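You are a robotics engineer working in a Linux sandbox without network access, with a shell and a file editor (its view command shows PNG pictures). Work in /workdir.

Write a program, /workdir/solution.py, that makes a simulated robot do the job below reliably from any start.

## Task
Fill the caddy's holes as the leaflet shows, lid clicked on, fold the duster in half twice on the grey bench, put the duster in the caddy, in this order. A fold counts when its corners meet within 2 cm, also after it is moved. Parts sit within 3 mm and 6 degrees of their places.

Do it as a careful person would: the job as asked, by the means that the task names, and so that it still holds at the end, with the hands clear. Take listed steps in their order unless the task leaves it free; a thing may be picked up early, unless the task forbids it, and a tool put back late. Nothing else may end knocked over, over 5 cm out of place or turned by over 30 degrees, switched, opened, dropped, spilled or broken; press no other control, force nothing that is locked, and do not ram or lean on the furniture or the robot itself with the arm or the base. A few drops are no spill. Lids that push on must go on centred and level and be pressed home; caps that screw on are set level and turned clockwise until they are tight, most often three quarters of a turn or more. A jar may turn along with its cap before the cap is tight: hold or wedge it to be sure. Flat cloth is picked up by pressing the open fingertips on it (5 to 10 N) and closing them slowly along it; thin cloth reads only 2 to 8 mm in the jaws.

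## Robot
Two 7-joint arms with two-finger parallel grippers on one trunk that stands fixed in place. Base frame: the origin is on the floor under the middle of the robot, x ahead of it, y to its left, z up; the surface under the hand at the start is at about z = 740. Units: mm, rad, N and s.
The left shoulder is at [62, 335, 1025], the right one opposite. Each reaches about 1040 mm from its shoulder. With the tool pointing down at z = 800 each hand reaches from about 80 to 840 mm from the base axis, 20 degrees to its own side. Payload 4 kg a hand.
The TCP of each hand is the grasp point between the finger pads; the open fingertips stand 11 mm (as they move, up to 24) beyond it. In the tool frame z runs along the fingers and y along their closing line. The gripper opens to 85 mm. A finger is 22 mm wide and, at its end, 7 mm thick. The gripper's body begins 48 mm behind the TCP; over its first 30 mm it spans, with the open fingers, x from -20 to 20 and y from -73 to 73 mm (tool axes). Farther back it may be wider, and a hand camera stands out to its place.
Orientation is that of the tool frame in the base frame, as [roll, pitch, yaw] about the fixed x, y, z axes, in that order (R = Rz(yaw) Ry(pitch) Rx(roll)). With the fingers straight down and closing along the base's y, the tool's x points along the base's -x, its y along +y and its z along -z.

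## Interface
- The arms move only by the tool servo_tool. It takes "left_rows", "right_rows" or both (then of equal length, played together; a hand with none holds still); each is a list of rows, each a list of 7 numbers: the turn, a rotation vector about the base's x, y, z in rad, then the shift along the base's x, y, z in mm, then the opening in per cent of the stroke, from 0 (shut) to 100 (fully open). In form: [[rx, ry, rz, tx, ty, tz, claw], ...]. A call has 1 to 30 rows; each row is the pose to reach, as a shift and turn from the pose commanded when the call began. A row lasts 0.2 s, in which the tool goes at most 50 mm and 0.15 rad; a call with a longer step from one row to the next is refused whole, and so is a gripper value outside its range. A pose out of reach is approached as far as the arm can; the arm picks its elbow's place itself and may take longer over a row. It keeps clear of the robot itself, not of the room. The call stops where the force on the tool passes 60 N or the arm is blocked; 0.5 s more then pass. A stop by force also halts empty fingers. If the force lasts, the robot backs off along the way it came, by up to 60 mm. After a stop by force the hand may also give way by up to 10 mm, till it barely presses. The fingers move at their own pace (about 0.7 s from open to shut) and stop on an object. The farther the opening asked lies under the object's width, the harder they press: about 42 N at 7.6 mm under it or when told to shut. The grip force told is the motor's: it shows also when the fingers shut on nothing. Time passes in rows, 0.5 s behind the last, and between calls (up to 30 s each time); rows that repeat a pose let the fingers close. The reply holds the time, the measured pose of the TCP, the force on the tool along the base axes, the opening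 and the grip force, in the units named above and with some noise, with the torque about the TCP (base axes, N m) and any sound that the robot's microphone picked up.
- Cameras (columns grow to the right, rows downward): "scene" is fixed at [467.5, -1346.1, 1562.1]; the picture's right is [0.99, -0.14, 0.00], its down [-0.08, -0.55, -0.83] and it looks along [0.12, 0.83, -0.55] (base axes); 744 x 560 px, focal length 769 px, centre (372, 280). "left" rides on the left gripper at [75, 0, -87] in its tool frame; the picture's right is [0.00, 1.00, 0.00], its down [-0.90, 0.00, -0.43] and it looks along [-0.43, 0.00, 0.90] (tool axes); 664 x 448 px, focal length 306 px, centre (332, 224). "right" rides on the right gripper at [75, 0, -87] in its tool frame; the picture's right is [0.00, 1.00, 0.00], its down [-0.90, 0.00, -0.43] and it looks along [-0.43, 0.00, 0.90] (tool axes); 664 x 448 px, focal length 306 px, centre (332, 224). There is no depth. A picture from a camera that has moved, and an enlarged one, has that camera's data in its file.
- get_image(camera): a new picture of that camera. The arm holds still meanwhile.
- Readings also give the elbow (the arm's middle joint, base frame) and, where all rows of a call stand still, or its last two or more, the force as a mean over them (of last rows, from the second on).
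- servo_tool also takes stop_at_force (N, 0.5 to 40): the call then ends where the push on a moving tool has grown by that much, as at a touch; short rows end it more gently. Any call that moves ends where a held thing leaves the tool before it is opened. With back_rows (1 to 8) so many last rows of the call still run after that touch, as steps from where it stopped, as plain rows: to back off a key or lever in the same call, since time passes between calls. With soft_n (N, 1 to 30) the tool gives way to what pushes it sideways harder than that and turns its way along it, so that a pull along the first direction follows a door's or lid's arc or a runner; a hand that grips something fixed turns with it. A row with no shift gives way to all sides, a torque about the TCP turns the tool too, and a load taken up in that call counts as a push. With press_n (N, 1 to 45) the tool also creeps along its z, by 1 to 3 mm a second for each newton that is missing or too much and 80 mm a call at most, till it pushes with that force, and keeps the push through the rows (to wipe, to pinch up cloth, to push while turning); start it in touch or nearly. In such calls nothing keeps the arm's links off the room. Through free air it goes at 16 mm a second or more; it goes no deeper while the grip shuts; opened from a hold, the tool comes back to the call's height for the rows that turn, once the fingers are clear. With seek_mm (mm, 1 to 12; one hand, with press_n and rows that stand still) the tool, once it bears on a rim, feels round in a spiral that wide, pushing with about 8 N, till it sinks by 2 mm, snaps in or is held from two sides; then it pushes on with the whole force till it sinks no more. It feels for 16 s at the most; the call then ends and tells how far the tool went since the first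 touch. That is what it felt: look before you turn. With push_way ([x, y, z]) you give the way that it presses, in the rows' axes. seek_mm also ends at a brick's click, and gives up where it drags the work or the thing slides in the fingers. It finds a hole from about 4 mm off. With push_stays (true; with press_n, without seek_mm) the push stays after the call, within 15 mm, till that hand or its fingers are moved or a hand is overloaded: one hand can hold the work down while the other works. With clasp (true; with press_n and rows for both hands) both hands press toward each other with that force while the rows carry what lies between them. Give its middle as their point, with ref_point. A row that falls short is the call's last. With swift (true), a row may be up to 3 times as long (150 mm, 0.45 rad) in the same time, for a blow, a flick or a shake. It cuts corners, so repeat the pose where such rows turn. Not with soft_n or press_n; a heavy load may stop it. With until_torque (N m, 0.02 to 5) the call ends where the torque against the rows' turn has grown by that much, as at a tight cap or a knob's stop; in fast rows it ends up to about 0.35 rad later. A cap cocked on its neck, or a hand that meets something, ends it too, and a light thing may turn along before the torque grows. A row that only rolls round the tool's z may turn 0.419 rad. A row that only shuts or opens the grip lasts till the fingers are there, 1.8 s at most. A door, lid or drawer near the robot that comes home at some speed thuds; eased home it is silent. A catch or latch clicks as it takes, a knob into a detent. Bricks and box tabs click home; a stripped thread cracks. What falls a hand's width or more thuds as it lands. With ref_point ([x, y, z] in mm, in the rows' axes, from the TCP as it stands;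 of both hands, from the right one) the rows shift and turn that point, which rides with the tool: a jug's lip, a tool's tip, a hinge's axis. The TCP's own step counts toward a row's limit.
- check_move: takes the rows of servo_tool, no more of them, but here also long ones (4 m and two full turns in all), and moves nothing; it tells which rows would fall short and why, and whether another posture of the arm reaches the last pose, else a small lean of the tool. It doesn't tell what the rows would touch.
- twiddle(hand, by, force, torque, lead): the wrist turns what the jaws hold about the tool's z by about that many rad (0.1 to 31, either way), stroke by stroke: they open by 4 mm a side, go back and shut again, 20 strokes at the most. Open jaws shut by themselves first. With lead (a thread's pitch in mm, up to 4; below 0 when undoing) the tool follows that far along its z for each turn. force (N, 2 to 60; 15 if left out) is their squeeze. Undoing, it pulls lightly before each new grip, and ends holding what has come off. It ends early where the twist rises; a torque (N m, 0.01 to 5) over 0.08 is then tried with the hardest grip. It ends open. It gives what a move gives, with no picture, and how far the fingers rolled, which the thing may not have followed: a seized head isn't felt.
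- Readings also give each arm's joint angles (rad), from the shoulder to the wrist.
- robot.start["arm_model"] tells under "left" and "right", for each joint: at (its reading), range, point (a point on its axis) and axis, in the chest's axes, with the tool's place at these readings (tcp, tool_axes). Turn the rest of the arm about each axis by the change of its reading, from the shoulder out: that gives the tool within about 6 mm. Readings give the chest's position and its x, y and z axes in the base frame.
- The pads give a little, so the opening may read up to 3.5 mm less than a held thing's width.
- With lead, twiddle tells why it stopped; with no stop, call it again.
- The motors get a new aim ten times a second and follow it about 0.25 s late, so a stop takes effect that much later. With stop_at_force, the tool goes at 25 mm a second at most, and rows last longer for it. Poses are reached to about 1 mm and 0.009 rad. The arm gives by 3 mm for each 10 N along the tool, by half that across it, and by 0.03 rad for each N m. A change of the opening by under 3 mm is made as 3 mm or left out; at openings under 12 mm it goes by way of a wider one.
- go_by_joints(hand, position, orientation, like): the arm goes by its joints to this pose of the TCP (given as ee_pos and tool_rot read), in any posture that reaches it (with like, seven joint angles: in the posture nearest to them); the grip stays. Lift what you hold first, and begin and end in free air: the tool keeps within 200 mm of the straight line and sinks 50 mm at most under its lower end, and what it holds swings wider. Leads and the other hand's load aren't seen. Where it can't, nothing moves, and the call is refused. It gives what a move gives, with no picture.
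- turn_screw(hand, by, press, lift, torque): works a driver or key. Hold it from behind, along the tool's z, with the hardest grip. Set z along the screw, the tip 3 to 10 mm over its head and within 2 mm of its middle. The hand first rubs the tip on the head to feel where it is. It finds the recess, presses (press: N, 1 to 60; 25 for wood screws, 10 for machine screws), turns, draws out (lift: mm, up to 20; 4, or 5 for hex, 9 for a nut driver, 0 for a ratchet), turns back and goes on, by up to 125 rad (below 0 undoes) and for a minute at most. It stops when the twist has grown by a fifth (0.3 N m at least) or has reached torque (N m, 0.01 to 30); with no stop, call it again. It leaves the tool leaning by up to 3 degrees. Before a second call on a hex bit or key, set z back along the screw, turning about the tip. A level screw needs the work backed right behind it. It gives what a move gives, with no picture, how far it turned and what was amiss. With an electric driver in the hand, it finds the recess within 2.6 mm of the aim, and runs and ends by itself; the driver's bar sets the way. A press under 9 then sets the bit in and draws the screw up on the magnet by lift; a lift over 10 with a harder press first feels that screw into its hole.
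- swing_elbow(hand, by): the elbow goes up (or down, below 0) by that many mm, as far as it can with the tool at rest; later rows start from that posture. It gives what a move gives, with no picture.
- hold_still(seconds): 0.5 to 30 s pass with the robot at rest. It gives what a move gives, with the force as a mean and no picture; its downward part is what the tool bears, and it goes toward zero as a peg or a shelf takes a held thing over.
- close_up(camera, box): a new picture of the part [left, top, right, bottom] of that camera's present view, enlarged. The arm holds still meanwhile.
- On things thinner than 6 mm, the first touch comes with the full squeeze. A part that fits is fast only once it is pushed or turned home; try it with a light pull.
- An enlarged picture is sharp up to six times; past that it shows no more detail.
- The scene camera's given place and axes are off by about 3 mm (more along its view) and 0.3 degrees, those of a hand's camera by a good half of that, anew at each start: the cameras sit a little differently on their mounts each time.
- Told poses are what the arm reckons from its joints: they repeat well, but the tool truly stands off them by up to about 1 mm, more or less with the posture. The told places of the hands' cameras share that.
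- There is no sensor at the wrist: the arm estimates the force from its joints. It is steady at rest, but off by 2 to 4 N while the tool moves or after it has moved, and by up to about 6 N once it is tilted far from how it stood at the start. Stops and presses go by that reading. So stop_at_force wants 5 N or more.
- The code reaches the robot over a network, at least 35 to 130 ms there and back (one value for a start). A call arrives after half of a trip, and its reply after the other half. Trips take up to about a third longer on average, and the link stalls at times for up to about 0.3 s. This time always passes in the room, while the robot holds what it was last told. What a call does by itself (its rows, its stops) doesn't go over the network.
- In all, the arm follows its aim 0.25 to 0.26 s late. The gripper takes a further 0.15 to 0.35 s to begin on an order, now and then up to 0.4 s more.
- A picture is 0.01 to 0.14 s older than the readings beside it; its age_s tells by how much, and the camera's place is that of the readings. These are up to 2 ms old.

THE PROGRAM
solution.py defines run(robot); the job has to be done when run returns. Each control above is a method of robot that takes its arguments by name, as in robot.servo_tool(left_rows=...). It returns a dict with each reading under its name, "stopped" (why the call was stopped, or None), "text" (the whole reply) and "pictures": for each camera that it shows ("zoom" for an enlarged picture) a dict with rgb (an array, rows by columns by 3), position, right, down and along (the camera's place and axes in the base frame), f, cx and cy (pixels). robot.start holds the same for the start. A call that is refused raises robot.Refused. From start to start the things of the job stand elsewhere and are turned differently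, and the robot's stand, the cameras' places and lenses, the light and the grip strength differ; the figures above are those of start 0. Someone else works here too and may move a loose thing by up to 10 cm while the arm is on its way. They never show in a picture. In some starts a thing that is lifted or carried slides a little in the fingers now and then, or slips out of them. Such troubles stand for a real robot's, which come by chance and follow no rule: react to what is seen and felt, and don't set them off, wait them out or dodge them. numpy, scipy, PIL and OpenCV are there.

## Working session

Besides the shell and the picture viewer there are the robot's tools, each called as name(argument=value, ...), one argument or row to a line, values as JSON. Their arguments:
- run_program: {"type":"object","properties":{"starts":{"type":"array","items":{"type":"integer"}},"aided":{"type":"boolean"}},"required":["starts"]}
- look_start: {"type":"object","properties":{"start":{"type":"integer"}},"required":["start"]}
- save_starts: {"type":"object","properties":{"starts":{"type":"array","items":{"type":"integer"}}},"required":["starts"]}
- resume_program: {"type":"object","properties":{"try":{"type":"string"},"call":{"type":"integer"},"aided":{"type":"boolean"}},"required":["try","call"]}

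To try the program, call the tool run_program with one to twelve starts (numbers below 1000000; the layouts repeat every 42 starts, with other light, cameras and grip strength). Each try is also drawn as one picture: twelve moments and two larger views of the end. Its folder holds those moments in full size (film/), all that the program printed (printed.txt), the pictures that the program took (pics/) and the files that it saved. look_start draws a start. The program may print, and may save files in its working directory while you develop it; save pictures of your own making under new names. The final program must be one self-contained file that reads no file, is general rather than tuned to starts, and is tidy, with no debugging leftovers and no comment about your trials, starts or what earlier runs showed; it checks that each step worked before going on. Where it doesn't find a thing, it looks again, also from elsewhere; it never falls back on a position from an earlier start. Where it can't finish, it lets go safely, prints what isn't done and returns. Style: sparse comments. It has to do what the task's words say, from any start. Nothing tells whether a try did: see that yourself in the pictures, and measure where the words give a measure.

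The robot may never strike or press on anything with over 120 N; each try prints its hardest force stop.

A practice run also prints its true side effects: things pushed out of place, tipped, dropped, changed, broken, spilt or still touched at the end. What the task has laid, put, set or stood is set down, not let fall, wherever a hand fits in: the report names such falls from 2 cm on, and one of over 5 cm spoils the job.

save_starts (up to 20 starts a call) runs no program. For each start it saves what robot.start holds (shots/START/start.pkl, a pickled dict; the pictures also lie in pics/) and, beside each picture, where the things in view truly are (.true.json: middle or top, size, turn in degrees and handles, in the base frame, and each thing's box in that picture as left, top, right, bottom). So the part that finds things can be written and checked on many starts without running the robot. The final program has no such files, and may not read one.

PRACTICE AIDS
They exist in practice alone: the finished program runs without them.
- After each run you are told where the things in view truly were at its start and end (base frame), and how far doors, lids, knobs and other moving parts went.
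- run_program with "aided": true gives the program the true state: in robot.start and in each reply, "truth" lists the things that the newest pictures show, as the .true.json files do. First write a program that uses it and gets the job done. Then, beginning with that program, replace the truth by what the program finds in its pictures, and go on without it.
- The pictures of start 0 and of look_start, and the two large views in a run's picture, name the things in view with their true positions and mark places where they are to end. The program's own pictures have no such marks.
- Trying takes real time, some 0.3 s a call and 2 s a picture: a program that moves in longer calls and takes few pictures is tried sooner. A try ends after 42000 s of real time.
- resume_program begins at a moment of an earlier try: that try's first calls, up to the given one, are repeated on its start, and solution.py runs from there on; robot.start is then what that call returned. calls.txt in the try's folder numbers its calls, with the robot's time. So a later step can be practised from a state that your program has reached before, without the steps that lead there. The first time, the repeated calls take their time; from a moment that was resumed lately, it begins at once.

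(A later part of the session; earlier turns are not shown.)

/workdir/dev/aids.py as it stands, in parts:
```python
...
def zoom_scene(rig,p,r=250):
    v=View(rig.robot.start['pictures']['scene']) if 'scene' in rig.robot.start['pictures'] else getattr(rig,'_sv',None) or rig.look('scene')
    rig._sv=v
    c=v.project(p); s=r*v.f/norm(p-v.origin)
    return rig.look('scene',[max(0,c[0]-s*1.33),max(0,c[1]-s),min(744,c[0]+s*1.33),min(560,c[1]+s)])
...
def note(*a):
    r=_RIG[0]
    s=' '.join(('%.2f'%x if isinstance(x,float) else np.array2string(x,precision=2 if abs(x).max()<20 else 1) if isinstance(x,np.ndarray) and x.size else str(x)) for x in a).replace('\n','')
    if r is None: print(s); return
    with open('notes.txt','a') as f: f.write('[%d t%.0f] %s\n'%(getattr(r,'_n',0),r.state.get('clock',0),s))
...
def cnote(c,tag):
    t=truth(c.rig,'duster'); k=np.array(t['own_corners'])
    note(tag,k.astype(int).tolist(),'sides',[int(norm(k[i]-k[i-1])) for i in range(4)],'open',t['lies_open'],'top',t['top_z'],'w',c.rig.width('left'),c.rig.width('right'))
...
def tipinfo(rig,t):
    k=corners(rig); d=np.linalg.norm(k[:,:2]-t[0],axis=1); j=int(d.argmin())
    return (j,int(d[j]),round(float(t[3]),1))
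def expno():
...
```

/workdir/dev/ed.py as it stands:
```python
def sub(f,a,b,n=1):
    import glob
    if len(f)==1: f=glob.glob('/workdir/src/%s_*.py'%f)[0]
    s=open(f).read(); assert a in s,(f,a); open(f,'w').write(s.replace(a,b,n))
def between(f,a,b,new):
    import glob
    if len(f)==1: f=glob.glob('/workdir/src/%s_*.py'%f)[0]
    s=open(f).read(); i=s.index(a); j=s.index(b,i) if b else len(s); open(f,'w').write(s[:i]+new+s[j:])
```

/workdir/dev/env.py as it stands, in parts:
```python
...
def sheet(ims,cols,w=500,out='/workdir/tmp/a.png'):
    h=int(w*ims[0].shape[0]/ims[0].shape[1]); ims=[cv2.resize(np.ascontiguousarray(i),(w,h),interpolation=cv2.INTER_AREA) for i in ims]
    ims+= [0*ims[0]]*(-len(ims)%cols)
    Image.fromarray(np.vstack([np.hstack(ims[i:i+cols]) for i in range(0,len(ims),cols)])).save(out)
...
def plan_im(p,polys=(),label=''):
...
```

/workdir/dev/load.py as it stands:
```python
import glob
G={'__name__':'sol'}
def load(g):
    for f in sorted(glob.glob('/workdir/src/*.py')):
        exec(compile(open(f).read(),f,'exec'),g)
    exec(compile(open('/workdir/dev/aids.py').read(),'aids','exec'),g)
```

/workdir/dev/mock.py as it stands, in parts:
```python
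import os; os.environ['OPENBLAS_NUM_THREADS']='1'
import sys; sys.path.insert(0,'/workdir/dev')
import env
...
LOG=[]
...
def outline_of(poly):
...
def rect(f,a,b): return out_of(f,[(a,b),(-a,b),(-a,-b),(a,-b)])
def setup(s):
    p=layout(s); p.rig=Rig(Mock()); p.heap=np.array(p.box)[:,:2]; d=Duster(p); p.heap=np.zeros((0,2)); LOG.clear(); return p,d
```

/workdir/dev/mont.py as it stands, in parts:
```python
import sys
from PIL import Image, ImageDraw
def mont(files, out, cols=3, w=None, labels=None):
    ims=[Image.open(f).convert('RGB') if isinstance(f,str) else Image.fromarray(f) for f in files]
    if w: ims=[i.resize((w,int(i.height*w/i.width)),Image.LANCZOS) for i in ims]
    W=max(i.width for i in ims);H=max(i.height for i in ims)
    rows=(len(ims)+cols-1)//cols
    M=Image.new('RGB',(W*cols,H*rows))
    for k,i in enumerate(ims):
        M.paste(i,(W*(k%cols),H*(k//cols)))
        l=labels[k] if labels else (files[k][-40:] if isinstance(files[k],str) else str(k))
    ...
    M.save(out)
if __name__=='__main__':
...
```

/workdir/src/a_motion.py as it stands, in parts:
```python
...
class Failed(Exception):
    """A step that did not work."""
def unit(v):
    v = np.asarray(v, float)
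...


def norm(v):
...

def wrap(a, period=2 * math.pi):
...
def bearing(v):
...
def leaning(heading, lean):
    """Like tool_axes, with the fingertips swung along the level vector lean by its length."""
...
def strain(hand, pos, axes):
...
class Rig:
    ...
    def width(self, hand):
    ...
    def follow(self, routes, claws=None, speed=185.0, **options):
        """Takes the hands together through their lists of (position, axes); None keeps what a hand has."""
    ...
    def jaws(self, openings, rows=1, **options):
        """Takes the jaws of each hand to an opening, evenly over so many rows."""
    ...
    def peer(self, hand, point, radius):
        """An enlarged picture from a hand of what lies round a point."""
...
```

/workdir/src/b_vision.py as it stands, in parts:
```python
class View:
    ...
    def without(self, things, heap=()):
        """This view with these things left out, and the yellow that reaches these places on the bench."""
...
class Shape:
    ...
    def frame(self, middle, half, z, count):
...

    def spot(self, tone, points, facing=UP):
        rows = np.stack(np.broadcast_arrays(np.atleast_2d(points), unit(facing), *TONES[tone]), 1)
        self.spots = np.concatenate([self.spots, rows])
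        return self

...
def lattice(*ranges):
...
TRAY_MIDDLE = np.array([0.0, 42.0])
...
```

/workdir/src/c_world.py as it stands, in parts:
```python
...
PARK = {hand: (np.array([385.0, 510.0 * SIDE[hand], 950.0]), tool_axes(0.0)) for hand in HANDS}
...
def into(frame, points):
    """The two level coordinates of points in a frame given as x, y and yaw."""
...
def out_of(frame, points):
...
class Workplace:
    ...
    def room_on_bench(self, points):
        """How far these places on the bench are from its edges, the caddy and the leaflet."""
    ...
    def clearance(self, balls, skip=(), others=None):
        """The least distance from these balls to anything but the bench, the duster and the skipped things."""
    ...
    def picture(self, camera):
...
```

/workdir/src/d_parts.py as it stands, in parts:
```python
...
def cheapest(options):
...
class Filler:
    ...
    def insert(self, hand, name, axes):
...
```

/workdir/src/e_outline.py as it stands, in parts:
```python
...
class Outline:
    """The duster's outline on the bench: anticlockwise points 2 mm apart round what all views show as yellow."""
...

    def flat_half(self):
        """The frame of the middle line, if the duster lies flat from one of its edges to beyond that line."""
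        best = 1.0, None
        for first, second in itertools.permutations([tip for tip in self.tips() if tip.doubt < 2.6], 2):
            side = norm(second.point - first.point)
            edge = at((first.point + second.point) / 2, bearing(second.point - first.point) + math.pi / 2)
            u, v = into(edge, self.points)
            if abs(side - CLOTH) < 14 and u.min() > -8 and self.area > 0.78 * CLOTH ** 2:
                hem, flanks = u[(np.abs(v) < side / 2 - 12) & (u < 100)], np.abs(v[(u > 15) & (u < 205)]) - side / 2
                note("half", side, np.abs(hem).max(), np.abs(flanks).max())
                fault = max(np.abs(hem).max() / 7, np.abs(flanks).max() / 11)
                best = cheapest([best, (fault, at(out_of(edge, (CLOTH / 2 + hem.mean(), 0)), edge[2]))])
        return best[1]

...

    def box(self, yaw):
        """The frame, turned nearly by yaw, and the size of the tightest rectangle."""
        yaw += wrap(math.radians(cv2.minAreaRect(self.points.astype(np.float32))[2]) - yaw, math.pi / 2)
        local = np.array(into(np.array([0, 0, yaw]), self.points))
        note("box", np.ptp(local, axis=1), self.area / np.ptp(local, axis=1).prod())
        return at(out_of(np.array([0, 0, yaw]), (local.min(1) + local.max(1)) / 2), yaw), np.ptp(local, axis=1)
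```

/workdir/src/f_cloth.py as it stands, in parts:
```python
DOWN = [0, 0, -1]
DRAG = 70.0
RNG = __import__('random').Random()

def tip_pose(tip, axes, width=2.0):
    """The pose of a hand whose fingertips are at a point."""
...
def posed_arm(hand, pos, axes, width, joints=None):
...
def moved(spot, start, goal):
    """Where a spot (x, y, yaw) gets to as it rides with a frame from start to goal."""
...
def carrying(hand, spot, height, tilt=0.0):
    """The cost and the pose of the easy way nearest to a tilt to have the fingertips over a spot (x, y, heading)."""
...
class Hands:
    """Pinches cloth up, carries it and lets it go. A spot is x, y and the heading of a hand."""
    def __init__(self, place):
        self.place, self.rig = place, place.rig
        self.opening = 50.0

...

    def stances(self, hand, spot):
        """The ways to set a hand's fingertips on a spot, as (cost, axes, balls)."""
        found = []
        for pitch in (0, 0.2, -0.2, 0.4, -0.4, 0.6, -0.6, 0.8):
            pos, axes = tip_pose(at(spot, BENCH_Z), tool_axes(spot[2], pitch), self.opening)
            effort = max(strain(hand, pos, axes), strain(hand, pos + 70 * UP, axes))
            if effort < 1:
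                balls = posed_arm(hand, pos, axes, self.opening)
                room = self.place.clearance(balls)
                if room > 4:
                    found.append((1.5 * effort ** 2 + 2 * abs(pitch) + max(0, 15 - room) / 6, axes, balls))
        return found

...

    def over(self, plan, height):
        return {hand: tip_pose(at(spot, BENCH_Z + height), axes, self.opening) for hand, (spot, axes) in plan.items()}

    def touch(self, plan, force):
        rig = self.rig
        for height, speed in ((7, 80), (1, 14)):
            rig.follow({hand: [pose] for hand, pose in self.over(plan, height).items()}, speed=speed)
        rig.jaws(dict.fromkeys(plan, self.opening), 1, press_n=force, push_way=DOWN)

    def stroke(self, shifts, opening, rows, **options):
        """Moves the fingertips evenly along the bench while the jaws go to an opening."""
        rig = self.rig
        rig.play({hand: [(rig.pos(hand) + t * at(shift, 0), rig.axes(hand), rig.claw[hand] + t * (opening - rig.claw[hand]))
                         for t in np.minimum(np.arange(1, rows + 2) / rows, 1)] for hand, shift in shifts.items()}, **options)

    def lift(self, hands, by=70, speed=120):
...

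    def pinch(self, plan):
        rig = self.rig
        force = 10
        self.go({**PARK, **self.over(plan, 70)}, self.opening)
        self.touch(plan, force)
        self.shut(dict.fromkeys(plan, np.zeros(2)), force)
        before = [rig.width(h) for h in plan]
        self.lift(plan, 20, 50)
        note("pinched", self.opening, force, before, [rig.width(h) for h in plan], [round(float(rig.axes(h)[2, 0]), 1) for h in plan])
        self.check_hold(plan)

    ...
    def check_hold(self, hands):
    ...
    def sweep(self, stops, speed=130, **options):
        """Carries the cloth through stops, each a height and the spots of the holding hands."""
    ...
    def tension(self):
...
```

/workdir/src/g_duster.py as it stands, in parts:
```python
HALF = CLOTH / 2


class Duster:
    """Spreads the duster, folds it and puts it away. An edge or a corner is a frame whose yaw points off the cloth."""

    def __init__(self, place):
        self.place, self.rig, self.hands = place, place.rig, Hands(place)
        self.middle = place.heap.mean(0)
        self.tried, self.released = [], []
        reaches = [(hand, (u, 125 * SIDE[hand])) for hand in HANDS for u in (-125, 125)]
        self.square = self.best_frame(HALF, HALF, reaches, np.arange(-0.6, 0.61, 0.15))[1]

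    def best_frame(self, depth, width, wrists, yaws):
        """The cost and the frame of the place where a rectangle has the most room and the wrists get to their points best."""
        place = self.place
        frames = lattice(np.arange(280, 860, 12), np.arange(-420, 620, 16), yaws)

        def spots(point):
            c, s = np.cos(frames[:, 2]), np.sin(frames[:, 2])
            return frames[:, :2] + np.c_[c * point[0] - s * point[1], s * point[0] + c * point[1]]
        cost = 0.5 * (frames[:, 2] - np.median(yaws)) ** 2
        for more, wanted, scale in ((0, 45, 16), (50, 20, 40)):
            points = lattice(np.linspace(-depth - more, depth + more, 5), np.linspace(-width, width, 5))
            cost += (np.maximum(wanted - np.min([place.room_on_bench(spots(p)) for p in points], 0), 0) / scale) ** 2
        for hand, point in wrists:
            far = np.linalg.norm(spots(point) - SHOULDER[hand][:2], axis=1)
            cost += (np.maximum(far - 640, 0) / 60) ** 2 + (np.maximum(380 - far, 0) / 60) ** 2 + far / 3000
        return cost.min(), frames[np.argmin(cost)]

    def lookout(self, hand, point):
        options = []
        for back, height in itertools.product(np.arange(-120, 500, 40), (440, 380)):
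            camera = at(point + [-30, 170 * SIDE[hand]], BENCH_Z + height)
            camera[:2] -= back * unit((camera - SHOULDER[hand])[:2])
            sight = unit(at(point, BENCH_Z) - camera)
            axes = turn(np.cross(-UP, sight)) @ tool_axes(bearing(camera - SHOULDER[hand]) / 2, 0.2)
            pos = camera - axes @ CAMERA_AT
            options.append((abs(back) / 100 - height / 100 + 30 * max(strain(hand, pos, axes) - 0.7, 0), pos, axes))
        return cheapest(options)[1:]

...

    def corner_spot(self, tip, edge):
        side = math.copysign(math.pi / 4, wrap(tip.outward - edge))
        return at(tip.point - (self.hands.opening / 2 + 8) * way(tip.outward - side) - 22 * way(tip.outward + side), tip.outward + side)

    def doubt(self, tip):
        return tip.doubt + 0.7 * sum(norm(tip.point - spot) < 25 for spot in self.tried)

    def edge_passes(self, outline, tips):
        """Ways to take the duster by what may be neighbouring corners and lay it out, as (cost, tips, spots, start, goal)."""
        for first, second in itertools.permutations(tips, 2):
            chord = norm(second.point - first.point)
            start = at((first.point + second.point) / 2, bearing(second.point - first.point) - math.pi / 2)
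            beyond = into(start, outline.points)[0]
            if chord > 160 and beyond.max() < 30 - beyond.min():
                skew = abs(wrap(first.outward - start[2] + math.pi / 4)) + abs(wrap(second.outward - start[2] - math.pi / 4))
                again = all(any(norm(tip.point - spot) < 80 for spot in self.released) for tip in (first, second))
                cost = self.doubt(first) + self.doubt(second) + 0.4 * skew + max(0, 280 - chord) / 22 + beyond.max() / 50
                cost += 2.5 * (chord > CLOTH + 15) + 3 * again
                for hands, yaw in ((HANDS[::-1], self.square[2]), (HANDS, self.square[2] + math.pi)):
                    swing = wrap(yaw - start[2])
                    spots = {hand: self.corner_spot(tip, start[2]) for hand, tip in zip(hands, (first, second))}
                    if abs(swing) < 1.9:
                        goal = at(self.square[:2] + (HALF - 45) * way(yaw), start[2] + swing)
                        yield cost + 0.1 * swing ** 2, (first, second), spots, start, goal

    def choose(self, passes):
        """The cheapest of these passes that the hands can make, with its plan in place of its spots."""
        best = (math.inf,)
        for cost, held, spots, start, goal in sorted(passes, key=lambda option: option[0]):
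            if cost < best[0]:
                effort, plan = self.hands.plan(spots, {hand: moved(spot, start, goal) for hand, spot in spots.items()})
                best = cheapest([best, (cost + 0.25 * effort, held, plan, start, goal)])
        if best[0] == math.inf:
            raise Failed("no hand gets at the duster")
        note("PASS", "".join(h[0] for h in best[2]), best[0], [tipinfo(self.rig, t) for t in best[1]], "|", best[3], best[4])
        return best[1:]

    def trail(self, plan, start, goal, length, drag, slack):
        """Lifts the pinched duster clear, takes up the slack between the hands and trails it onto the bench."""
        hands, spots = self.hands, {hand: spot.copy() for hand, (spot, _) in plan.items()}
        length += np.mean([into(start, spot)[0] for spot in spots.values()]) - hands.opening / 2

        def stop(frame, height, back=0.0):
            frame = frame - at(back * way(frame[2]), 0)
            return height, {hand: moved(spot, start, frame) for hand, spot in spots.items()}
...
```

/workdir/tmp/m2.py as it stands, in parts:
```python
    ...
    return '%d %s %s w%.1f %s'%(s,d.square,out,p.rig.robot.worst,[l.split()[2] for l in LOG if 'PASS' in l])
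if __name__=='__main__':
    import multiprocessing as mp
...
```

```bash
cd /workdir && cat dev/ed.py && sed -n 260,369p src/c_world.py && grep -n "def layout" -A22 dev/env.py && grep -n "def plan_im" -A16 dev/env.py; cat dev/n.sh
```

```text
def sub(f,a,b,n=1):
    import glob
    if len(f)==1: f=glob.glob('/workdir/src/%s_*.py'%f)[0]
    s=open(f).read(); assert a in s,(f,a); open(f,'w').write(s.replace(a,b,n))
def between(f,a,b,new):
    import glob
    if len(f)==1: f=glob.glob('/workdir/src/%s_*.py'%f)[0]
    s=open(f).read(); i=s.index(a); j=s.index(b,i) if b else len(s); open(f,'w').write(s[:i]+new+s[j:])
        balls = np.concatenate([self.arm_balls(hand) for hand in HANDS if hand != camera])
        return view.without([ball[:3] + ball[3] * corners for ball in balls])

    def bench_box(self):
        return self.bench[:2] - BENCH_HALF, self.bench[:2] + [60, BENCH_HALF[1]]

    def survey(self):
        """Finds the bench, the leaflet and the caddy, and returns views of the bench."""
        rig = self.rig
        first = [rig.view_of(camera, rig.robot.start["pictures"][camera]) for camera in HANDS]
        views = []
        for x, y in ((530, 330), (560, 170), (500, 450)):
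            rig.follow({hand: [(at((x, y * SIDE[hand]), 1075), tool_axes(0.0, 0.15))] for hand in HANDS})
            views += [rig.look(hand) for hand in HANDS]
            wide = first + views + [rig.look("scene")]
            if self.find_furniture(wide):
                break
        else:
            raise Failed("the bench and the leaflet were not found")
        for view in wide:
            view.balance(None, self.bench_box())
        for hand, view in zip(HANDS, views[-2:]):
            rig.cast[hand] = view.cast
            rig.mount[hand] = mount_offset([view, rig.peer(hand, rig.pos(hand), 45)], rig.width(hand))
        rig.cast["scene"] = wide[-1].cast
        views += [self.overlook(self.bench[:2] + [-170, y]) for y in (380, -40)]
        if not self.find_caddy(wide + views[-2:]):
            self.seek_caddy()
        self.find_heap(views)
        return views

    def find_furniture(self, views):
        rows = lattice(np.arange(450, 1000, 7), np.arange(-550, 550, 7), [0])
        self.bench, bench_score = search(bench_shape(), views, standing(), rows, (1, 1, 0.001), 5, 2)
        rows = lattice(np.arange(0, 320, 20), np.arange(-440, 440, 20), np.arange(-2.17, -0.9, 0.12)) + self.bench
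        self.leaflet, leaflet_score = search(leaflet_shape(), views, standing(), rows, (1, 1, 0.005), 10, 2)
        note("furniture", self.bench, bench_score, self.leaflet, leaflet_score)
        return bench_score > 0.25 and leaflet_score > 0.28

    def find_caddy(self, views):
        rows = lattice(np.arange(-270, 220, 16), np.arange(-540, 540, 16), np.arange(0, 6.28, 0.175)) + self.bench
        found, score = search(caddy_shape(), views, standing(), rows, (1, 1, 0.008), 8, 1.5)
        note("caddy", found, score)
        if score > 0.35:
            self.set_caddy(found)
        return score > 0.35

    def seek_caddy(self):
        places = [self.bench[:2] + [-120, y] for y in (-330, -100, 150, 400)]
        for place in places if self.caddy is None else [self.caddy[:2]] + places:
            if self.find_caddy([self.overlook(place)]):
                return
        raise Failed("the caddy was not found")

    def set_caddy(self, frame):
        """Takes the caddy's new place, with the parts that are in it."""
        for name, (origin, axes) in self.parts.items():
            u, v = into(self.caddy, origin)
            if abs(u) < 113 and abs(v) < 155:
                self.parts[name] = out_of(frame, [u, v, origin[2]]), turn((frame[2] - self.caddy[2]) * UP) @ axes
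        self.caddy = np.array(frame[:3])

    def find_heap(self, views):
        places = out_of(self.bench, lattice(np.arange(-380, 300, 6), np.arange(-640, 640, 6), [BENCH_Z + 14]))
        seen = sum(view.shows(places).astype(int) for view in views)
        yellow = sum(sample(view.yellow() * view.open, view.project(places)) for view in views)
        self.heap = places[(yellow > 0.6 * seen) & (seen > 0), :2]

    def hulls(self, but=None):
        """Points round the leaflet and round each known part."""
        board = [leaflet_point(x, rise) for x in (-218, 218) for rise in (-0.03, 1.02)] + [(218, 104, 0), (-218, 104, 0)]
        parts = [part_hull(name, *pose) for name, pose in self.parts.items() if name != but]
        return [out_of(self.leaflet, np.add(board, BENCH_Z * UP))] + parts

    def spot_part(self, name, views, places, lying=False):
        """The score and the pose of the best match of a part at or between these places."""
        yaws = np.arange(0, 6.28, 0.314) if lying else (0, 0.52, 1.05) if name == "bar" else (0,)
        rows = np.concatenate([np.c_[places[:, :2], np.full(len(places), yaw)] for yaw in yaws])
        poses, spin = resting(name, self.ground, lying), 0.04 if lying else 0.07 * (name == "bar")
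        row, score = search(SHAPES[name], [view.without(self.hulls(name), self.heap) for view in views], poses, rows, (1, 1, spin), 3, 1.2)
        note("spot", name, lying, row, score)
        return score, pose_of(poses, row)

    def find_parts(self, views):
        places = out_of(self.bench, lattice(np.arange(-345, 260, 4), np.arange(-605, 605, 4)))
        places = places[self.room_on_bench(places) > 5]
        views = [view.without([out_of(self.caddy, lattice((-115, 115), (-157, 157), (BENCH_Z, TRAY_TOP)))]) for view in views]
        for name in ("bar", "can", "stick", "lid", "brush"):
            score, pose = self.spot_part(name, views, places)
            if score > 0.33:
                self.parts[name] = pose

    def seek_part(self, name, near, empty):
        """Looks for a part, standing or lying, first near a place and then all over, but not at the empty spots."""
        middles = [self.bench[:2] + [x, y] for x in (-200, 20) for y in (0, 380, -380)]
        for middle in middles if near is None else [near[:2]] + middles:
            with contextlib.suppress(Failed):
                views = [self.overlook(middle, 360)]
                views.append(self.overlook(middle, 360, [views[0].origin]))
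                places = at(middle, BENCH_Z + 15) + lattice(np.arange(-220, 221, 4), np.arange(-240, 241, 4), [0])
                pixels = np.array([view.project(places) for view in views])
                inside = np.all((pixels > 35) & (pixels < views[0].size - 35), 2).any(0) & (self.bench_margin(places) > 8)
                for spot in empty:
                    inside &= np.linalg.norm(places[:, :2] - spot, axis=1) > 14
                rests = (False,) if name == "lid" else (False, True)
                score, pose = max((self.spot_part(name, views, places[inside], lying) for lying in rests), key=lambda match: match[0])
                if score > 0.33:
                    self.parts[name] = pose
                    return
        raise Failed(f"the {name} was not found")
44:def layout(s):
45-    b,c,l,d,parts,box=pickle.load(open('/workdir/tmp/layouts.pkl','rb'))[s%42]
46-    p=Workplace(None); p.bench,p.caddy,p.leaflet=b,c,l; p.duster=d; p.start_parts=parts; p.box=box
47-    p.parts={n:(at(out_of(c,HOLES[n]),CADDY_FLOOR),np.eye(3)) for n in HOLES}
48-    return p
49-def plan_im(p,polys=(),label=''):
50-    im=np.full((200,300,3),255,np.uint8); f=lambda q:np.c_[160-np.array(q)[:,1]/6.2,195-np.array(q)[:,0]/6.2].astype(np.int32)
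51-    R=lambda fr,a,b,c=None:out_of(fr,[(a,b),(-a,b),(-a,-b if c is None else c),(a,-b if c is None else c)])
52-    cv2.polylines(im,[f(R(p.bench,360,620))],True,(0,0,0)); cv2.fillPoly(im,[f(R(p.caddy,113,155))],(200,150,90)); cv2.fillPoly(im,[f(R(p.caddy,113,-71,-155))],(130,60,30)); cv2.fillPoly(im,[f(R(p.leaflet,210,100))],(150,150,255))
53-    cv2.fillPoly(im,[f(p.box)],(240,220,0))
54-    for q in f(list(p.start_parts.values())): cv2.circle(im,tuple(q.tolist()),3,(0,0,200),-1)
55-    for h in HANDS: cv2.circle(im,tuple(f([SHOULDER[h]])[0].tolist()),int(712/6.2),(0,180,0))
56-    for q in polys: cv2.polylines(im,[f(q)],True,(255,0,0))
57-    cv2.putText(im,label,(2,12),0,0.45,(255,0,255)); return im
58-def looks(run,cams=('left',),r=260,mark=True):
59-    ims=[]
60-    for n,rec in sorted(runviews(run).items()):
61-        if rec[1] not in cams: continue
62-        v=runview(run,n); t=[t for t in v.state.get('truth') or [] if t['name']=='duster']
63-        if rec[1]=='scene':
64-            h=v.rgb.shape[0]; im=cv2.resize(v.rgb[:,(v.rgb.shape[1]-h)//2:][:,:h],(520,520))
65-        else:
66-            y=v.yellow()
49:def plan_im(p,polys=(),label=''):
50-    im=np.full((200,300,3),255,np.uint8); f=lambda q:np.c_[160-np.array(q)[:,1]/6.2,195-np.array(q)[:,0]/6.2].astype(np.int32)
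51-    R=lambda fr,a,b,c=None:out_of(fr,[(a,b),(-a,b),(-a,-b if c is None else c),(a,-b if c is None else c)])
52-    cv2.polylines(im,[f(R(p.bench,360,620))],True,(0,0,0)); cv2.fillPoly(im,[f(R(p.caddy,113,155))],(200,150,90)); cv2.fillPoly(im,[f(R(p.caddy,113,-71,-155))],(130,60,30)); cv2.fillPoly(im,[f(R(p.leaflet,210,100))],(150,150,255))
53-    cv2.fillPoly(im,[f(p.box)],(240,220,0))
54-    for q in f(list(p.start_parts.values())): cv2.circle(im,tuple(q.tolist()),3,(0,0,200),-1)
55-    for h in HANDS: cv2.circle(im,tuple(f([SHOULDER[h]])[0].tolist()),int(712/6.2),(0,180,0))
56-    for q in polys: cv2.polylines(im,[f(q)],True,(255,0,0))
57-    cv2.putText(im,label,(2,12),0,0.45,(255,0,255)); return im
58-def looks(run,cams=('left',),r=260,mark=True):
59-    ims=[]
60-    for n,rec in sorted(runviews(run).items()):
61-        if rec[1] not in cams: continue
62-        v=runview(run,n); t=[t for t in v.state.get('truth') or [] if t['name']=='duster']
63-        if rec[1]=='scene':
64-            h=v.rgb.shape[0]; im=cv2.resize(v.rgb[:,(v.rgb.shape[1]-h)//2:][:,:h],(520,520))
65-        else:
#!/bin/bash
# compact notes from a pattern on: dev/n.sh run [from]
sed -n "/${2:-restored}/,\$p" /workdir/runs/$1/notes.txt | tail -n +2 | grep -v '^\[[0-9]* t[0-9]*\] *$' | sed -e 's/ sides .* w / w /' -e 's/^\[\([0-9]*\) t[0-9]*\]/\1/' -e 's/  */ /g' -e 's/, /,/g' -e 's/; the commanded.*//' | cut -c1-200
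```

```bash
cd /workdir && grep -n "def without" -A16 src/b_vision.py && grep -n "def yellow" -A6 src/b_vision.py && grep -n "def cheapest" -A4 src/*.py && head -7 src/c_world.py && python3 - <<'EOF'
import sys; sys.path.insert(0,'dev')
from ed import *
between('e','    def flat_half(self):','    def box(self','''    def corner(self, near, within):
        """The tip that stands out most round a corner of about this place and direction."""
        close = np.linalg.norm(self.points - near[:2], axis=1) < within + 25
        tip = self.tip(np.argmax(np.where(close, self.points @ way(near[2]), -math.inf)))
        if norm(tip.point - near[:2]) > within:
            raise Failed("the duster's corner is not where it should be")
        return tip

''')
between('f','    def stances(self','    def over(self','''    def stances(self, hand, spot, heading):
        """The ways to set a hand's fingertips on a spot, as (cost, axes, balls)."""
        found = []
        for pitch in (0, 0.1, -0.1, 0.2, -0.2, 0.4, -0.4, 0.6, -0.6, 0.8):
            pos, axes = tip_pose(at(spot, BENCH_Z), leaning(heading, pitch * way(spot[2])), self.opening)
            effort = max(strain(hand, pos, axes), strain(hand, pos + 70 * UP, axes))
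            if effort < 1:
                balls = posed_arm(hand, pos, axes, self.opening)
                room = self.place.clearance(balls)
                if room > 4:
                    found.append((1.5 * effort ** 2 + max(2 * pitch, -5 * pitch) + max(0, 15 - room) / 6, axes, balls))
        return found

    def plan(self, spots, ends):
        """The cost and the (spot, axes) of the best pinches at these spots, or half a turn from them, that can be taken to the ends."""
        choices = []
        for hand, spot in spots.items():
            choices.append([])
            for swing in ([0, 0, 0], [0, 0, math.pi]):
                roll = wrap(spot[2] + swing[2] - bearing(spot[:2] - SHOULDER[hand][:2]))
                last = roll + ends[hand][2] - spot[2] - wrap(bearing(ends[hand] - SHOULDER[hand]) - bearing(spot - SHOULDER[hand]))
                stances = self.stances(hand, spot, spot[2] + swing[2]) if abs(last) < 2.3 else []
                later = carrying(hand, ends[hand] + swing, 0)[0] if stances else math.inf
                if later < 2.5:
                    choices[-1] += [(cost + later + 0.2 * (abs(roll) + abs(last)), spot + swing, *rest) for cost, *rest in stances]
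        for chosen in sorted(itertools.product(*choices), key=lambda some: sum(option[0] for option in some)):
            if len(chosen) == 1 or gap(chosen[0][3], chosen[1][3]) > 18:
                return sum(option[0] for option in chosen), {hand: option[1:3] for hand, option in zip(spots, chosen)}
        return math.inf, None

''')
between('f','    def touch(self','    def stroke(self','')
between('f','    def pinch(self','    def spot(self','''    def pinch(self, plan, shifts):
        """Presses the open fingertips on their spots, shuts them along the bench and lifts what they have gathered."""
        rig = self.rig
        for height, speed in ((7, 80), (1, 14)):
            rig.follow({hand: [pose] for hand, pose in self.over(plan, height).items()}, speed=speed)
        rig.jaws(dict.fromkeys(plan, self.opening), 1, **PRESS)
        self.stroke(shifts, 0, 11, **PRESS)
        for _ in range(2):
            stuck = {hand: rig.width(hand) for hand in plan if rig.width(hand) > 20}
            if stuck:
                rig.claw.update(stuck)
                rig.jaws(dict.fromkeys(stuck, 0), 7, **PRESS)
        before = [rig.width(h) for h in plan]
        self.lift(plan, 40, 60)
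        note("pinched", before, [rig.width(h) for h in plan], [round(float(rig.axes(h)[2, 0]), 1) for h in plan])
        self.check_hold(plan)

''')
sub('f','DOWN = [0, 0, -1]\nDRAG = 70.0\n','PRESS = {"press_n": 9, "push_way": [0, 0, -1]}\n')
sub('f','self.opening = 50.0','self.opening = 60.0')
s=open('src/g_duster.py').read()
look=s[s.index('    def lookout(self'):s.index('    def corner_spot(self')]
open('src/g_duster.py','w').write('''HALF = CLOTH / 2
DRAG = 65.0
BITE = 15.0
Pass = collections.namedtuple("Pass", "cost corners spots start goal")


def ahead(frame, by):
    return frame + at(by * way(frame[2]), 0)


def corners_of(edge, length):
    """The corners at the right and at the left end of an edge."""
    return [at(out_of(edge, (0, side * length / 2)), edge[2] + side * math.pi / 4) for side in (-1, 1)]


def handings(start, goal):
    """The ways for two hands to take an edge to a goal without crossing, as (cost, hands from its right end, goal)."""
    for hands, easy in ((HANDS[::-1], 0), (HANDS, math.pi)):
        first, last = wrap(start[2] - easy), wrap(goal[2] - easy)
        if max(abs(first), abs(last)) < 1.9:
            yield 0.1 * first ** 2 + 0.2 * last ** 2, hands, at(goal, start[2] + last - first)


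class Duster:
    """Spreads the duster, folds it and puts it away. An edge or a corner is a frame whose yaw points off the cloth."""

    def __init__(self, place):
        self.place, self.rig, self.hands = place, place.rig, Hands(place)
        self.middle = place.heap.mean(0)
        self.tried, self.released = [], []
        self.hold, self.length = {}, CLOTH
        yaws = np.arange(-0.6, 0.61, 0.15)
        self.square = self.frames(HALF, HALF, [(hand, (u, 125 * SIDE[hand])) for hand in HANDS for u in (-125, 125)], yaws)[0][1]
        self.packet = self.frames(HALF / 2, HALF / 2, [("left", (50, 65)), ("right", (70, 0))], yaws)[0][1]
        self.strip = self.strip_frame()

    def frames(self, depth, width, wrists, yaws):
        """Places for a rectangle as (cost, frame), first those with the most room where the wrists get to their points."""
        frames = lattice(np.arange(280, 860, 15), np.arange(-420, 620, 24), yaws)

        def spots(point):
            c, s = np.cos(frames[:, 2]), np.sin(frames[:, 2])
            return frames[:, :2] + np.c_[c * point[0] - s * point[1], s * point[0] + c * point[1]]
        cost = 0.5 * frames[:, 2] ** 2
        for more, wanted, scale in ((0, 40, 16), (50, 20, 40)):
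            u, v = (depth + more, width) if depth == width else (depth, width + more)
            points = lattice(np.linspace(-u, u, 5), np.linspace(-v, v, 5))
            cost += (np.maximum(wanted - np.min([self.place.room_on_bench(spots(p)) for p in points], 0), 0) / scale) ** 2
        for hand, point in wrists:
            far = np.linalg.norm(spots(point) - SHOULDER[hand][:2], axis=1)
            cost += (np.maximum(far - 640, 0) / 60) ** 2 + (np.maximum(380 - far, 0) / 60) ** 2 + far / 3000
        return [(cost[i], frames[i]) for i in np.argsort(cost)[:400]]

    def end_passes(self, end):
        """Ways to take the once folded duster by the corners of an end."""
        for cost, hands, goal in handings(end, ahead(self.packet, HALF / 2)):
            corners = dict(zip(hands, corners_of(end, HALF)))
            yield Pass(cost, corners, {hand: ahead(corner, -BITE) for hand, corner in corners.items()}, end, goal)

    def strip_frame(self):
        """The place for the once folded duster from which both hands can best take its far end."""
        frames = self.frames(HALF, HALF / 2, [(hand, (HALF, 65 * SIDE[hand])) for hand in HANDS * 3], np.arange(-1.6, 1.61, 0.2))
        passes = [one._replace(cost=one.cost + cost / 2) for cost, frame in frames for one in self.end_passes(ahead(frame, HALF + 12))]
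        return ahead(self.choose(passes, 1).start, -HALF - 12)

'''+look+'''    def doubt(self, tip):
        return tip.doubt + 0.7 * sum(norm(tip.point - spot) < 25 for spot in self.tried)

    def grip_spot(self, tip, edge):
        """A sure corner is taken from the bench beside it, any other tip by its top layer."""
        if self.doubt(tip) < SURE:
            return ahead(at(tip.point, tip.outward), -BITE)
        side = math.copysign(math.pi / 4, wrap(tip.outward - edge))
        return at(tip.point - 38 * way(tip.outward - side) - 22 * way(tip.outward + side), tip.outward + side)

    def flat_goal(self, hands):
        return ahead(self.square + [0, 0, math.pi * (hands[0] == "left")], HALF - 30)

    def edge_passes(self, outline):
        """Ways to take the duster by what may be neighbouring corners: to fold it if they surely are, else to lay it out."""
        for first, second in itertools.permutations(outline.tips(), 2):
            chord = norm(second.point - first.point)
            start = at((first.point + second.point) / 2, bearing(second.point - first.point) - math.pi / 2)
            beyond = into(start, outline.points)[0]
            if chord < 160 or beyond.max() > 30 - beyond.min():
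                continue
            skew = abs(wrap(first.outward - start[2] + math.pi / 4)) + abs(wrap(second.outward - start[2] - math.pi / 4))
            again = all(any(norm(tip.point - spot) < 80 for spot in self.released) for tip in (first, second))
            cost = self.doubt(first) + self.doubt(second) + 0.4 * skew + max(0, 280 - chord) / 22 + beyond.max() / 50
            cost += 2.5 * (chord > CLOTH + 15) + 3 * again
            if max(map(self.doubt, (first, second))) < SURE and chord < CLOTH + 15:
                goals = [ahead(self.strip + [0, 0, side * math.pi / 2], HALF / 2) for side in (1, -1)]
            else:
                goals = [self.flat_goal(hands) for hands in (HANDS, HANDS[::-1])]
            for more, hands, goal in (handing for goal in goals for handing in handings(start, goal)):
                tips = dict(zip(hands, (first, second)))
                corners = {hand: at(tip.point, tip.outward) for hand, tip in tips.items() if self.doubt(tip) < SURE}
                yield Pass(cost + more, corners, {hand: self.grip_spot(tip, start[2]) for hand, tip in tips.items()}, start, goal)

    def choose(self, passes, weight=0.25):
        """The cheapest of these passes that the hands can make, with its plan in place of its spots."""
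        best = Pass(math.inf, *[None] * 4)
        for one in sorted(passes, key=lambda one: one.cost):
            if one.cost < best.cost:
                effort, plan = self.hands.plan(one.spots, {hand: moved(spot, one.start, one.goal) for hand, spot in one.spots.items()})
                best = cheapest([best, one._replace(cost=one.cost + weight * effort, spots=plan)])
        if best.cost == math.inf:
            raise Failed("no hand gets at the duster")
        return best

    def take(self, chosen, bite=BITE):
        """Pinches the duster up; a hand that takes a corner looks at it closely first."""
        hands, plan = self.hands, dict(chosen.spots)
        note("PASS", "".join(h[0] for h in plan), chosen.cost, len(chosen.corners), [tipinfo(self.rig, s[0]) for s in plan.values()], "|", chosen.start, chosen.goal)
        hands.go({**PARK, **hands.over(plan, 70)}, hands.opening)
        middle = np.mean([spot[:2] for spot, _ in plan.values()], 0)
        shifts = {hand: 6 * unit(middle - spot[:2]) for hand, (spot, _) in plan.items()}
        for hand, corner in chosen.corners.items():
            view = self.rig.peer(hand, at(ahead(corner, -10), CLOTH_Z), 70)
            tip = Outline([view], corner[:2], least=300).corner(corner, 30)
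            note("sighted", tip.point - corner[:2], wrap(tip.outward - corner[2]), tip.angle)
            plan[hand] = at(tip.point - bite * way(corner[2]), plan[hand][0][2]), plan[hand][1]
            shifts[hand] -= 3 * way(corner[2])
        hands.pinch(plan, shifts)
        cnote(self, "lifted")
        note("", *[self.rig.peer(h, hands.tip(h) - 20 * UP, 70) and "" for h in chosen.corners])
        self.hold = {hand: moved(at(hands.tip(hand), spot[2]), chosen.start, np.zeros(3)) for hand, (spot, _) in plan.items()}
        self.length = CLOTH - np.mean([15 if hand in chosen.corners else 50 for hand in plan])

    def stops(self, frame, *steps):
        """The stops for the held edge at these distances ahead of a frame and heights."""
        return [(height, {hand: moved(spot, np.zeros(3), ahead(frame, by)) for hand, spot in self.hold.items()}) for by, height in steps]

    def hoist(self, start, goal, first=1.0):
        top = self.length + 35
        self.hands.sweep([self.stops(start + t * (goal - start), (0, share * top))[0] for t, share in ((0, first), (0.25, 1), (0.5, 1), (0.75, 1), (1, 1))])

    def set_span(self, span):
        line = self.hold["left"][:2] - self.hold["right"][:2]
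        for hand in HANDS:
            self.hold[hand][:2] += SIDE[hand] * (span - norm(line)) / 2 * unit(line)

    def hang(self, start, goal, widest):
        """Lifts the pinched duster clear over a goal, takes up the slack between the hands and returns their span."""
        hands = self.hands
        self.hoist(at((start[:2] + self.middle) / 2, start[2]), goal, 0.6)
        span = norm(hands.tip("left") - hands.tip("right"))
        for _ in range(5):
            if span < widest - 5 and hands.tension() < 2.6:
                self.set_span(min(widest, span + 70))
                hands.sweep(self.stops(goal, (0, self.length + 35)), 20, stop_at_force=6)
                span = norm(hands.tip("left") - hands.tip("right"))
        note("span", span, hands.tension())
        self.set_span(span - 2 * max(0, hands.tension() - 2.5))
        cnote(self, "hang")
        return span

    def lay_flat(self, goal):
        """Trails the hanging duster onto the bench and lets it go."""
        hands, length, rest = self.hands, self.length, 0.86 * self.length
        hands.sweep(self.stops(goal, (-length - DRAG, length + 8), (-rest - 0.3 * DRAG, rest), (-22, 20), (0, 4)), 100)
        self.middle = self.square[:2]
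        self.released = [hands.tip(hand)[:2] for hand in HANDS]
        hands.stroke({hand: (CLOTH - 15 - length) * way(goal[2]) for hand in HANDS}, 66, 9, **{**PRESS, "press_n": 5})
        hands.lift(HANDS)

    def lower_corners(self, goal, width):
        """The corners of the half that lies on the bench while the hands hold up the other one."""
        held = [self.hands.tip(hand) + at(by * way(goal[2]), up) for hand in HANDS for by, up in ((22, 5), (10, -35), (-70, 0), (-70, -100))]
        outline = Outline([self.place.picture(hand).without([np.array(held)]) for hand in HANDS], goal[:2], least=1500)
        return {hand: outline.corner(corner, 75) for hand, corner in zip(self.hold, corners_of(goal, width))}

    def double(self, goal, width, leaders):
        """Trails the lower half of the hanging duster onto the bench and lays the held corners on its own."""
        hands, length = self.hands, self.length
        for attempt in range(3):
            if attempt:
                hands.sweep(self.stops(goal, (-150, length + 25), (-100, length - 25), (DRAG, length - 70), (DRAG, length + 25)))
            hands.sweep(self.stops(goal, (DRAG, length + 15), (DRAG - 60, length - 25), (-160, length - 150), (-160, 125), (-120, 110)), 100)
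            with contextlib.suppress(Failed):
                lower = self.lower_corners(goal, width)
                first, second = (tip.point for tip in lower.values())
                cnote(self, "half")
                note("lower", norm(second - first), *[(t.point, t.angle) for t in lower.values()])
                if abs(norm(second - first) - width + 6) < 20 and all(abs(lower[hand].angle - math.pi / 2) < 0.3 for hand in leaders):
                    break
        else:
            hands.sweep(self.stops(goal, (-100, length + 35)))
            return None
        edge = at(goal, goal[2] + wrap(bearing(second - first) - math.pi / 2 - goal[2]))
        corners = dict(zip(self.hold, corners_of(edge, width)))
        edge[:2] += np.mean([lower[hand].point - 9 * way(corners[hand][2]) - out_of(edge, self.hold[hand][:2]) for hand in leaders], 0)
        hands.sweep(self.stops(edge, (-60, 80), (-15, 35), (0, 7)), 70)
        cnote(self, "laid")
        self.rig.jaws(dict.fromkeys(HANDS, 44), 4)
        hands.lift(HANDS)
        self.middle = ahead(edge, -HALF / 2)[:2]
        return edge

    def fold(self):
        """Takes the duster up by its likeliest corners. If they prove true, folds it and returns its open edge, else lays it out."""
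        self.hands.opening = 60
        chosen = self.choose(self.edge_passes(self.look()))
        flat = self.flat_goal(list(chosen.spots))
        flat[2] = chosen.goal[2] + wrap(flat[2] - chosen.goal[2])
        self.tried = self.tried[-3:] + [ahead(spot, 0)[:2] for spot, _ in chosen.spots.values()]
        self.take(chosen)
        self.released = []
        if norm(flat - chosen.goal) < 1:
            self.hang(chosen.start, ahead(flat, -self.length - DRAG), 350)
        else:
            if abs(self.hang(chosen.start, ahead(chosen.goal, DRAG), 330) - 280) < 25:
                edge = self.double(chosen.goal, CLOTH, HANDS)
                if edge is not None:
                    return edge
            self.hoist(chosen.goal, ahead(flat, -self.length - DRAG))
        self.lay_flat(flat)
        return None

    def fold_again(self, edge):
        """Folds the duster across its open edge and returns the corner where its four corners lie."""
        strip, size = self.look(CLOTH_Z + 1).box(edge[2])
        ends = [ahead(strip + [0, 0, side * math.pi / 2], size[1] / 2) for side in (1, -1)]
        chosen = self.choose([one for end in ends for one in self.end_passes(end)], 1)
        leader = max(HANDS, key=lambda hand: chosen.corners[hand][:2] @ way(edge[2]))
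        self.take(chosen)
        self.hang(chosen.start, ahead(chosen.goal, DRAG), 130)
        edge = self.double(chosen.goal, HALF, [leader])
        if edge is None:
            raise Failed("the duster's lower end does not come to lie flat")
        corner = dict(zip(self.hold, corners_of(edge, HALF)))[leader]
        outline = self.look(CLOTH_Z + 2)
        outline.box(edge[2])
        return at(outline.corner(corner, 50).point, corner[2])

    def stow(self, corner):
        """Takes the folded duster by its four corners and trails it into the tray."""
        hands, place, passes = self.hands, self.place, []
        hands.opening = RNG.choice([70, 84])
        bite = hands.opening / 2 - 17
        tray, spot = out_of(place.caddy, TRAY_MIDDLE[:2]), ahead(corner, -bite)
        for hand, quarter, skew in itertools.product(HANDS, range(4), (-0.5, 0.5)):
            yaw = corner[2] + wrap(place.caddy[2] + (quarter + 0.5) * math.pi / 2 - corner[2])
            goal = ahead(at(tray, yaw), 75)
            effort = carrying(hand, ahead(goal, -170) - [0, 0, skew], 250)[0]
            passes.append(Pass(effort + 0.1 * abs(yaw - corner[2]), {hand: corner}, {hand: spot}, spot + [0, 0, skew], goal))
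        chosen = self.choose(passes, 1)
        self.take(chosen, bite)
        self.length = 275
        self.hoist(at(self.middle, chosen.start[2]), ahead(chosen.goal, -165), 0.65)
        cnote(self, "hang")
        zoom_scene(self.rig, at(tray, 900), 190)
        hands.sweep(self.stops(chosen.goal, (-165, 205), (-120, 165), (-20, 45), (0, 14)), 90)
        cnote(self, "laid")
        self.rig.jaws(dict.fromkeys(self.hold, 40), 4)
        hands.lift(self.hold)
        self.middle = tray
''')
sub('e','Tip = ','SURE = 2.0\nTip = ')
sub('dev/aids.py',"d=np.linalg.norm(k[:,:2]-t[0],axis=1); j=int(d.argmin())\n    return (j,int(d[j]),round(float(t[3]),1))","d=np.linalg.norm(k[:,:2]-t[:2],axis=1); j=int(d.argmin())\n    return (j,int(d[j]))")
EOF
cat > tmp/m1.py <<'EOF'
import sys; sys.path.insert(0,'/workdir/dev')
from mock import *
import time
class FO:
    def __init__(s,*a,**k): pass
    def corner(s,c,w): return Tip(c[:2],c[2],1.57,1,0)
def one(s):
    t0=time.time(); p,d=setup(s); stage='fold1'; t1=time.time()-t0
    R=Outline; p.picture=lambda h:__import__('types').SimpleNamespace(without=lambda x:0); p.rig.peer=lambda *a:0
    try:
        o=outline_of(rect(d.square,156,156)); env.Outline=FO
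        d.look=lambda z=0:o; d.middle=d.square[:2]
        e=d.fold(); stage='fold2'
        L=[outline_of(rect(d.packet,78,78)),outline_of(rect(ahead(e,-78),78,156))]; d.look=lambda z=0:L.pop()
        c=d.fold_again(e); stage='stow'
        d.stow(c); stage='ok'
    except Failed as e: stage+=' '+str(e)+' '+' | '.join(l for l in LOG if 'FAULT' in l)
    env.Outline=R
    pit=[l.split('] ')[-1] for l in LOG if l.startswith('pinched')]
    return '%d %s %s %s w%.1f %.0f/%.0fs'%(s,d.strip,''.join(pit).replace('0.0','0').replace('-0,','0,').replace('-0]','0]').replace(' ',''),stage,p.rig.robot.worst,t1,time.time()-t0), plan_im(p,[rect(d.strip,156,78),rect(d.packet,78,78)],str(s))
if __name__=='__main__':
    import multiprocessing as mp; ims=[]
    for r,im in mp.Pool(2).imap(one,[int(a) for a in sys.argv[1:]] or range(42)): print(' '.join(r.split())[:230]); ims.append(im)
    sheet(ims,6,300)
EOF
time python3 tmp/m1.py
```

```text
48:    def without(self, things, heap=()):
49-        """This view with these things left out, and the yellow that reaches these places on the bench."""
50-        view = copy.copy(self)
51-        if len(heap):
52-            labels = cv2.connectedComponents(cv2.dilate(self.yellow().astype(np.uint8), np.ones((3, 3))))[1]
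53-            pixels = self.project(np.c_[heap, np.full(len(heap), BENCH_Z + 14)])
54-            columns, rows = pixels[np.all((pixels > 0) & (pixels < self.size - 1), 1)].astype(int).T
55-            view.open = self.open * ~(np.isin(labels, labels[rows, columns]) & (labels > 0))
56-        for points in things:
57-            if np.all((points - self.origin) @ self.frame[:, 2] > 5):
58-                view.blank(points)
59-        return view
60-
61-    def yellow(self):
62-        """Where the picture shows the duster."""
63-        red, blue, light = cv2.split(self.tones)
64-        sure = (blue < -0.6) & (red < 0.4) & (light > -0.9) & (self.open > 0)
61:    def yellow(self):
62-        """Where the picture shows the duster."""
63-        red, blue, light = cv2.split(self.tones)
64-        sure = (blue < -0.6) & (red < 0.4) & (light > -0.9) & (self.open > 0)
65-        likely = (blue < -0.33 - 0.3 * np.maximum(red - 0.1, 0)) & (red < 0.42)
66-        count, labels = cv2.connectedComponents(likely.astype(np.uint8), connectivity=4)
67-        votes = np.bincount(labels[sure], minlength=count)
src/d_parts.py:24:def cheapest(options):
src/d_parts.py-25-    return min(options, key=lambda option: option[0])
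src/d_parts.py-26-
src/d_parts.py-27-
src/d_parts.py-28-class Filler:
SIZES = {"can": (26.0, 42.0), "lid": (27.0, 11.0), "stick": (13.0, 56.0), "bar": (16.0, 62.0), "brush": (12.0, 83.0)}
# For each part: its width in the jaws, the height on it that is gripped, and how far the fingertips pass that.
GRIPS = {"can": (52.0, 30.0, 8.5), "lid": (53.5, 6.5, 4.2), "stick": (26.0, 40.0, 14.0),
         "bar": (24.0, 43.0, 15.0), "brush": (20.0, 39.0, 14.0)}
PARK = {hand: (np.array([385.0, 510.0 * SIDE[hand], 950.0]), tool_axes(0.0)) for hand in HANDS}


0 [ 565. -180. 1.6] [0,0][0,0.2][0] ok w1.1 2/3s
1 [415. 60. -0.] [0,0][0,0][0] ok w0.5 5/7s
2 [580. 252. -1.6] [0,0][0.2,0][0] ok w0.5 1/2s
3 [415. 12. -0.] [0,0][0,0][0] ok w0.5 6/7s
4 [535. 204. -1.4] [0,0][0.2,0][0] ok w0.5 3/4s
5 [505. 12. -0.] [0,0][0,0][0] ok w0.5 4/6s
6 [505. 12. -0.] [0,0] fold2 the right hand did not reach its place w1.0 4/6s
7 [460. -12. -0.] [0,0][0,0][0] ok w0.5 5/7s
8 [580. 276. -1.4] [0,0][0.2,0][0] ok w1.1 1/2s
9 [415. 36. -0.] [0,0][0,0][0.1] ok w0.5 6/7s
10 [490. -12. -0.] [0,-0.1][0,0][0] ok w0.5 4/6s
11 [580. 276. -1.4] [0,0][0.2,0][0] ok w1.1 1/2s
12 [460. -12. -0.] [0,0][0,0][0] ok w0.4 5/7s
13 [550. 252. -1.2] [0,0][0.2,0][0] ok w0.5 3/4s
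14 [580. 276. -1.4] [0,0][0.2,0][0] ok w1.1 1/2s
15 [580. 252. -1.6] [0,0][0.2,0][0] ok w0.6 1/2s
16 [505. 12. -0.] [0,0][0,0][0] ok w0.5 4/7s
17 [505. 12. -0.] [0,0][0,0][0] ok w0.5 4/7s
18 [415. -12. -0.] [0,0][0,0][0] ok w0.5 7/9s
19 [460. -12. -0.] [0,0][0,0][0] ok w0.6 6/8s
20 [550. 252. -1.2] [0,0][0.2,0][0] ok w0.5 2/3s
21 [505. 12. -0.] [0,0] fold2 the right hand did not reach its place w1.0 4/6s
22 [550. 252. -1.2] [-0.1,0][0.2,0][0] ok w0.5 3/3s
23 [505. 12. -0.] [0,0][0,0][0] ok w0.5 4/6s
24 [550. 252. -1.2] [-0.1,0][0.2,0][0.1] ok w0.5 2/3s
25 [565. 228. -1.6] [0,0][0.2,0][0] ok w0.8 1/3s
26 [535. 204. -1.4] [0,0][0.2,0][0] ok w0.5 3/4s
27 [490. -12. -0.] [0,0][0,0][0] ok w0.5 4/6s
28 [550. 252. -1.2] [0,0][0.2,0][0] ok w0.5 3/4s
29 [460. -12. -0.] [0,0][0,0][0] ok w0.5 5/7s
30 [550. 252. -1.2] [0,0][0.2,0][0] ok w0.5 4/4s
31 [490. 108. -0.4] [0,0][0,0] fold2 the arms have no room to carry the duster FAULT right 0.93 [ 0.5 0.5 -0.1 2. -0.3 0.6 -1.2] 0 6 | FAULT left 158.76 [ 0.3 0.4 -0.1 2.1 -0.4 0.6 -0.8] 0 6 | FAULT right -10.36 [ 0.2 0.8 -0.3 1.8
32 [460. -12. -0.] [0,0][0,0][0] ok w0.4 5/7s
33 [580. 252. -1.6] [0,0][0.2,0][0.1] ok w0.5 1/3s
34 [490. 180. -1.4] [-0.1,-0.1][0.1,-0.1][0] ok w0.5 5/6s
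35 [580. 276. -1.4] [0,0][0.2,0][0] ok w1.1 2/3s
36 [ 520. -108. 0.4] [0,-0.1][0,0][0] ok w0.5 1/4s
37 [505. 12. -0.] [0,0][0,0][0] ok w0.5 4/8s
38 [505. 12. -0.] [0,0][0,0][0] ok w0.5 4/6s
39 [415. 12. -0.] [0,0][0,0][0] ok w0.5 7/9s
40 [550. 252. -1.2] [0,0][0.2,0][0] ok w0.5 3/4s
41 [550. 252. -1.2] [0,0][0.2,0][0] ok w0.5 4/5s
real	1m48.443s
user	3m17.384s
sys	0m0.565s
```

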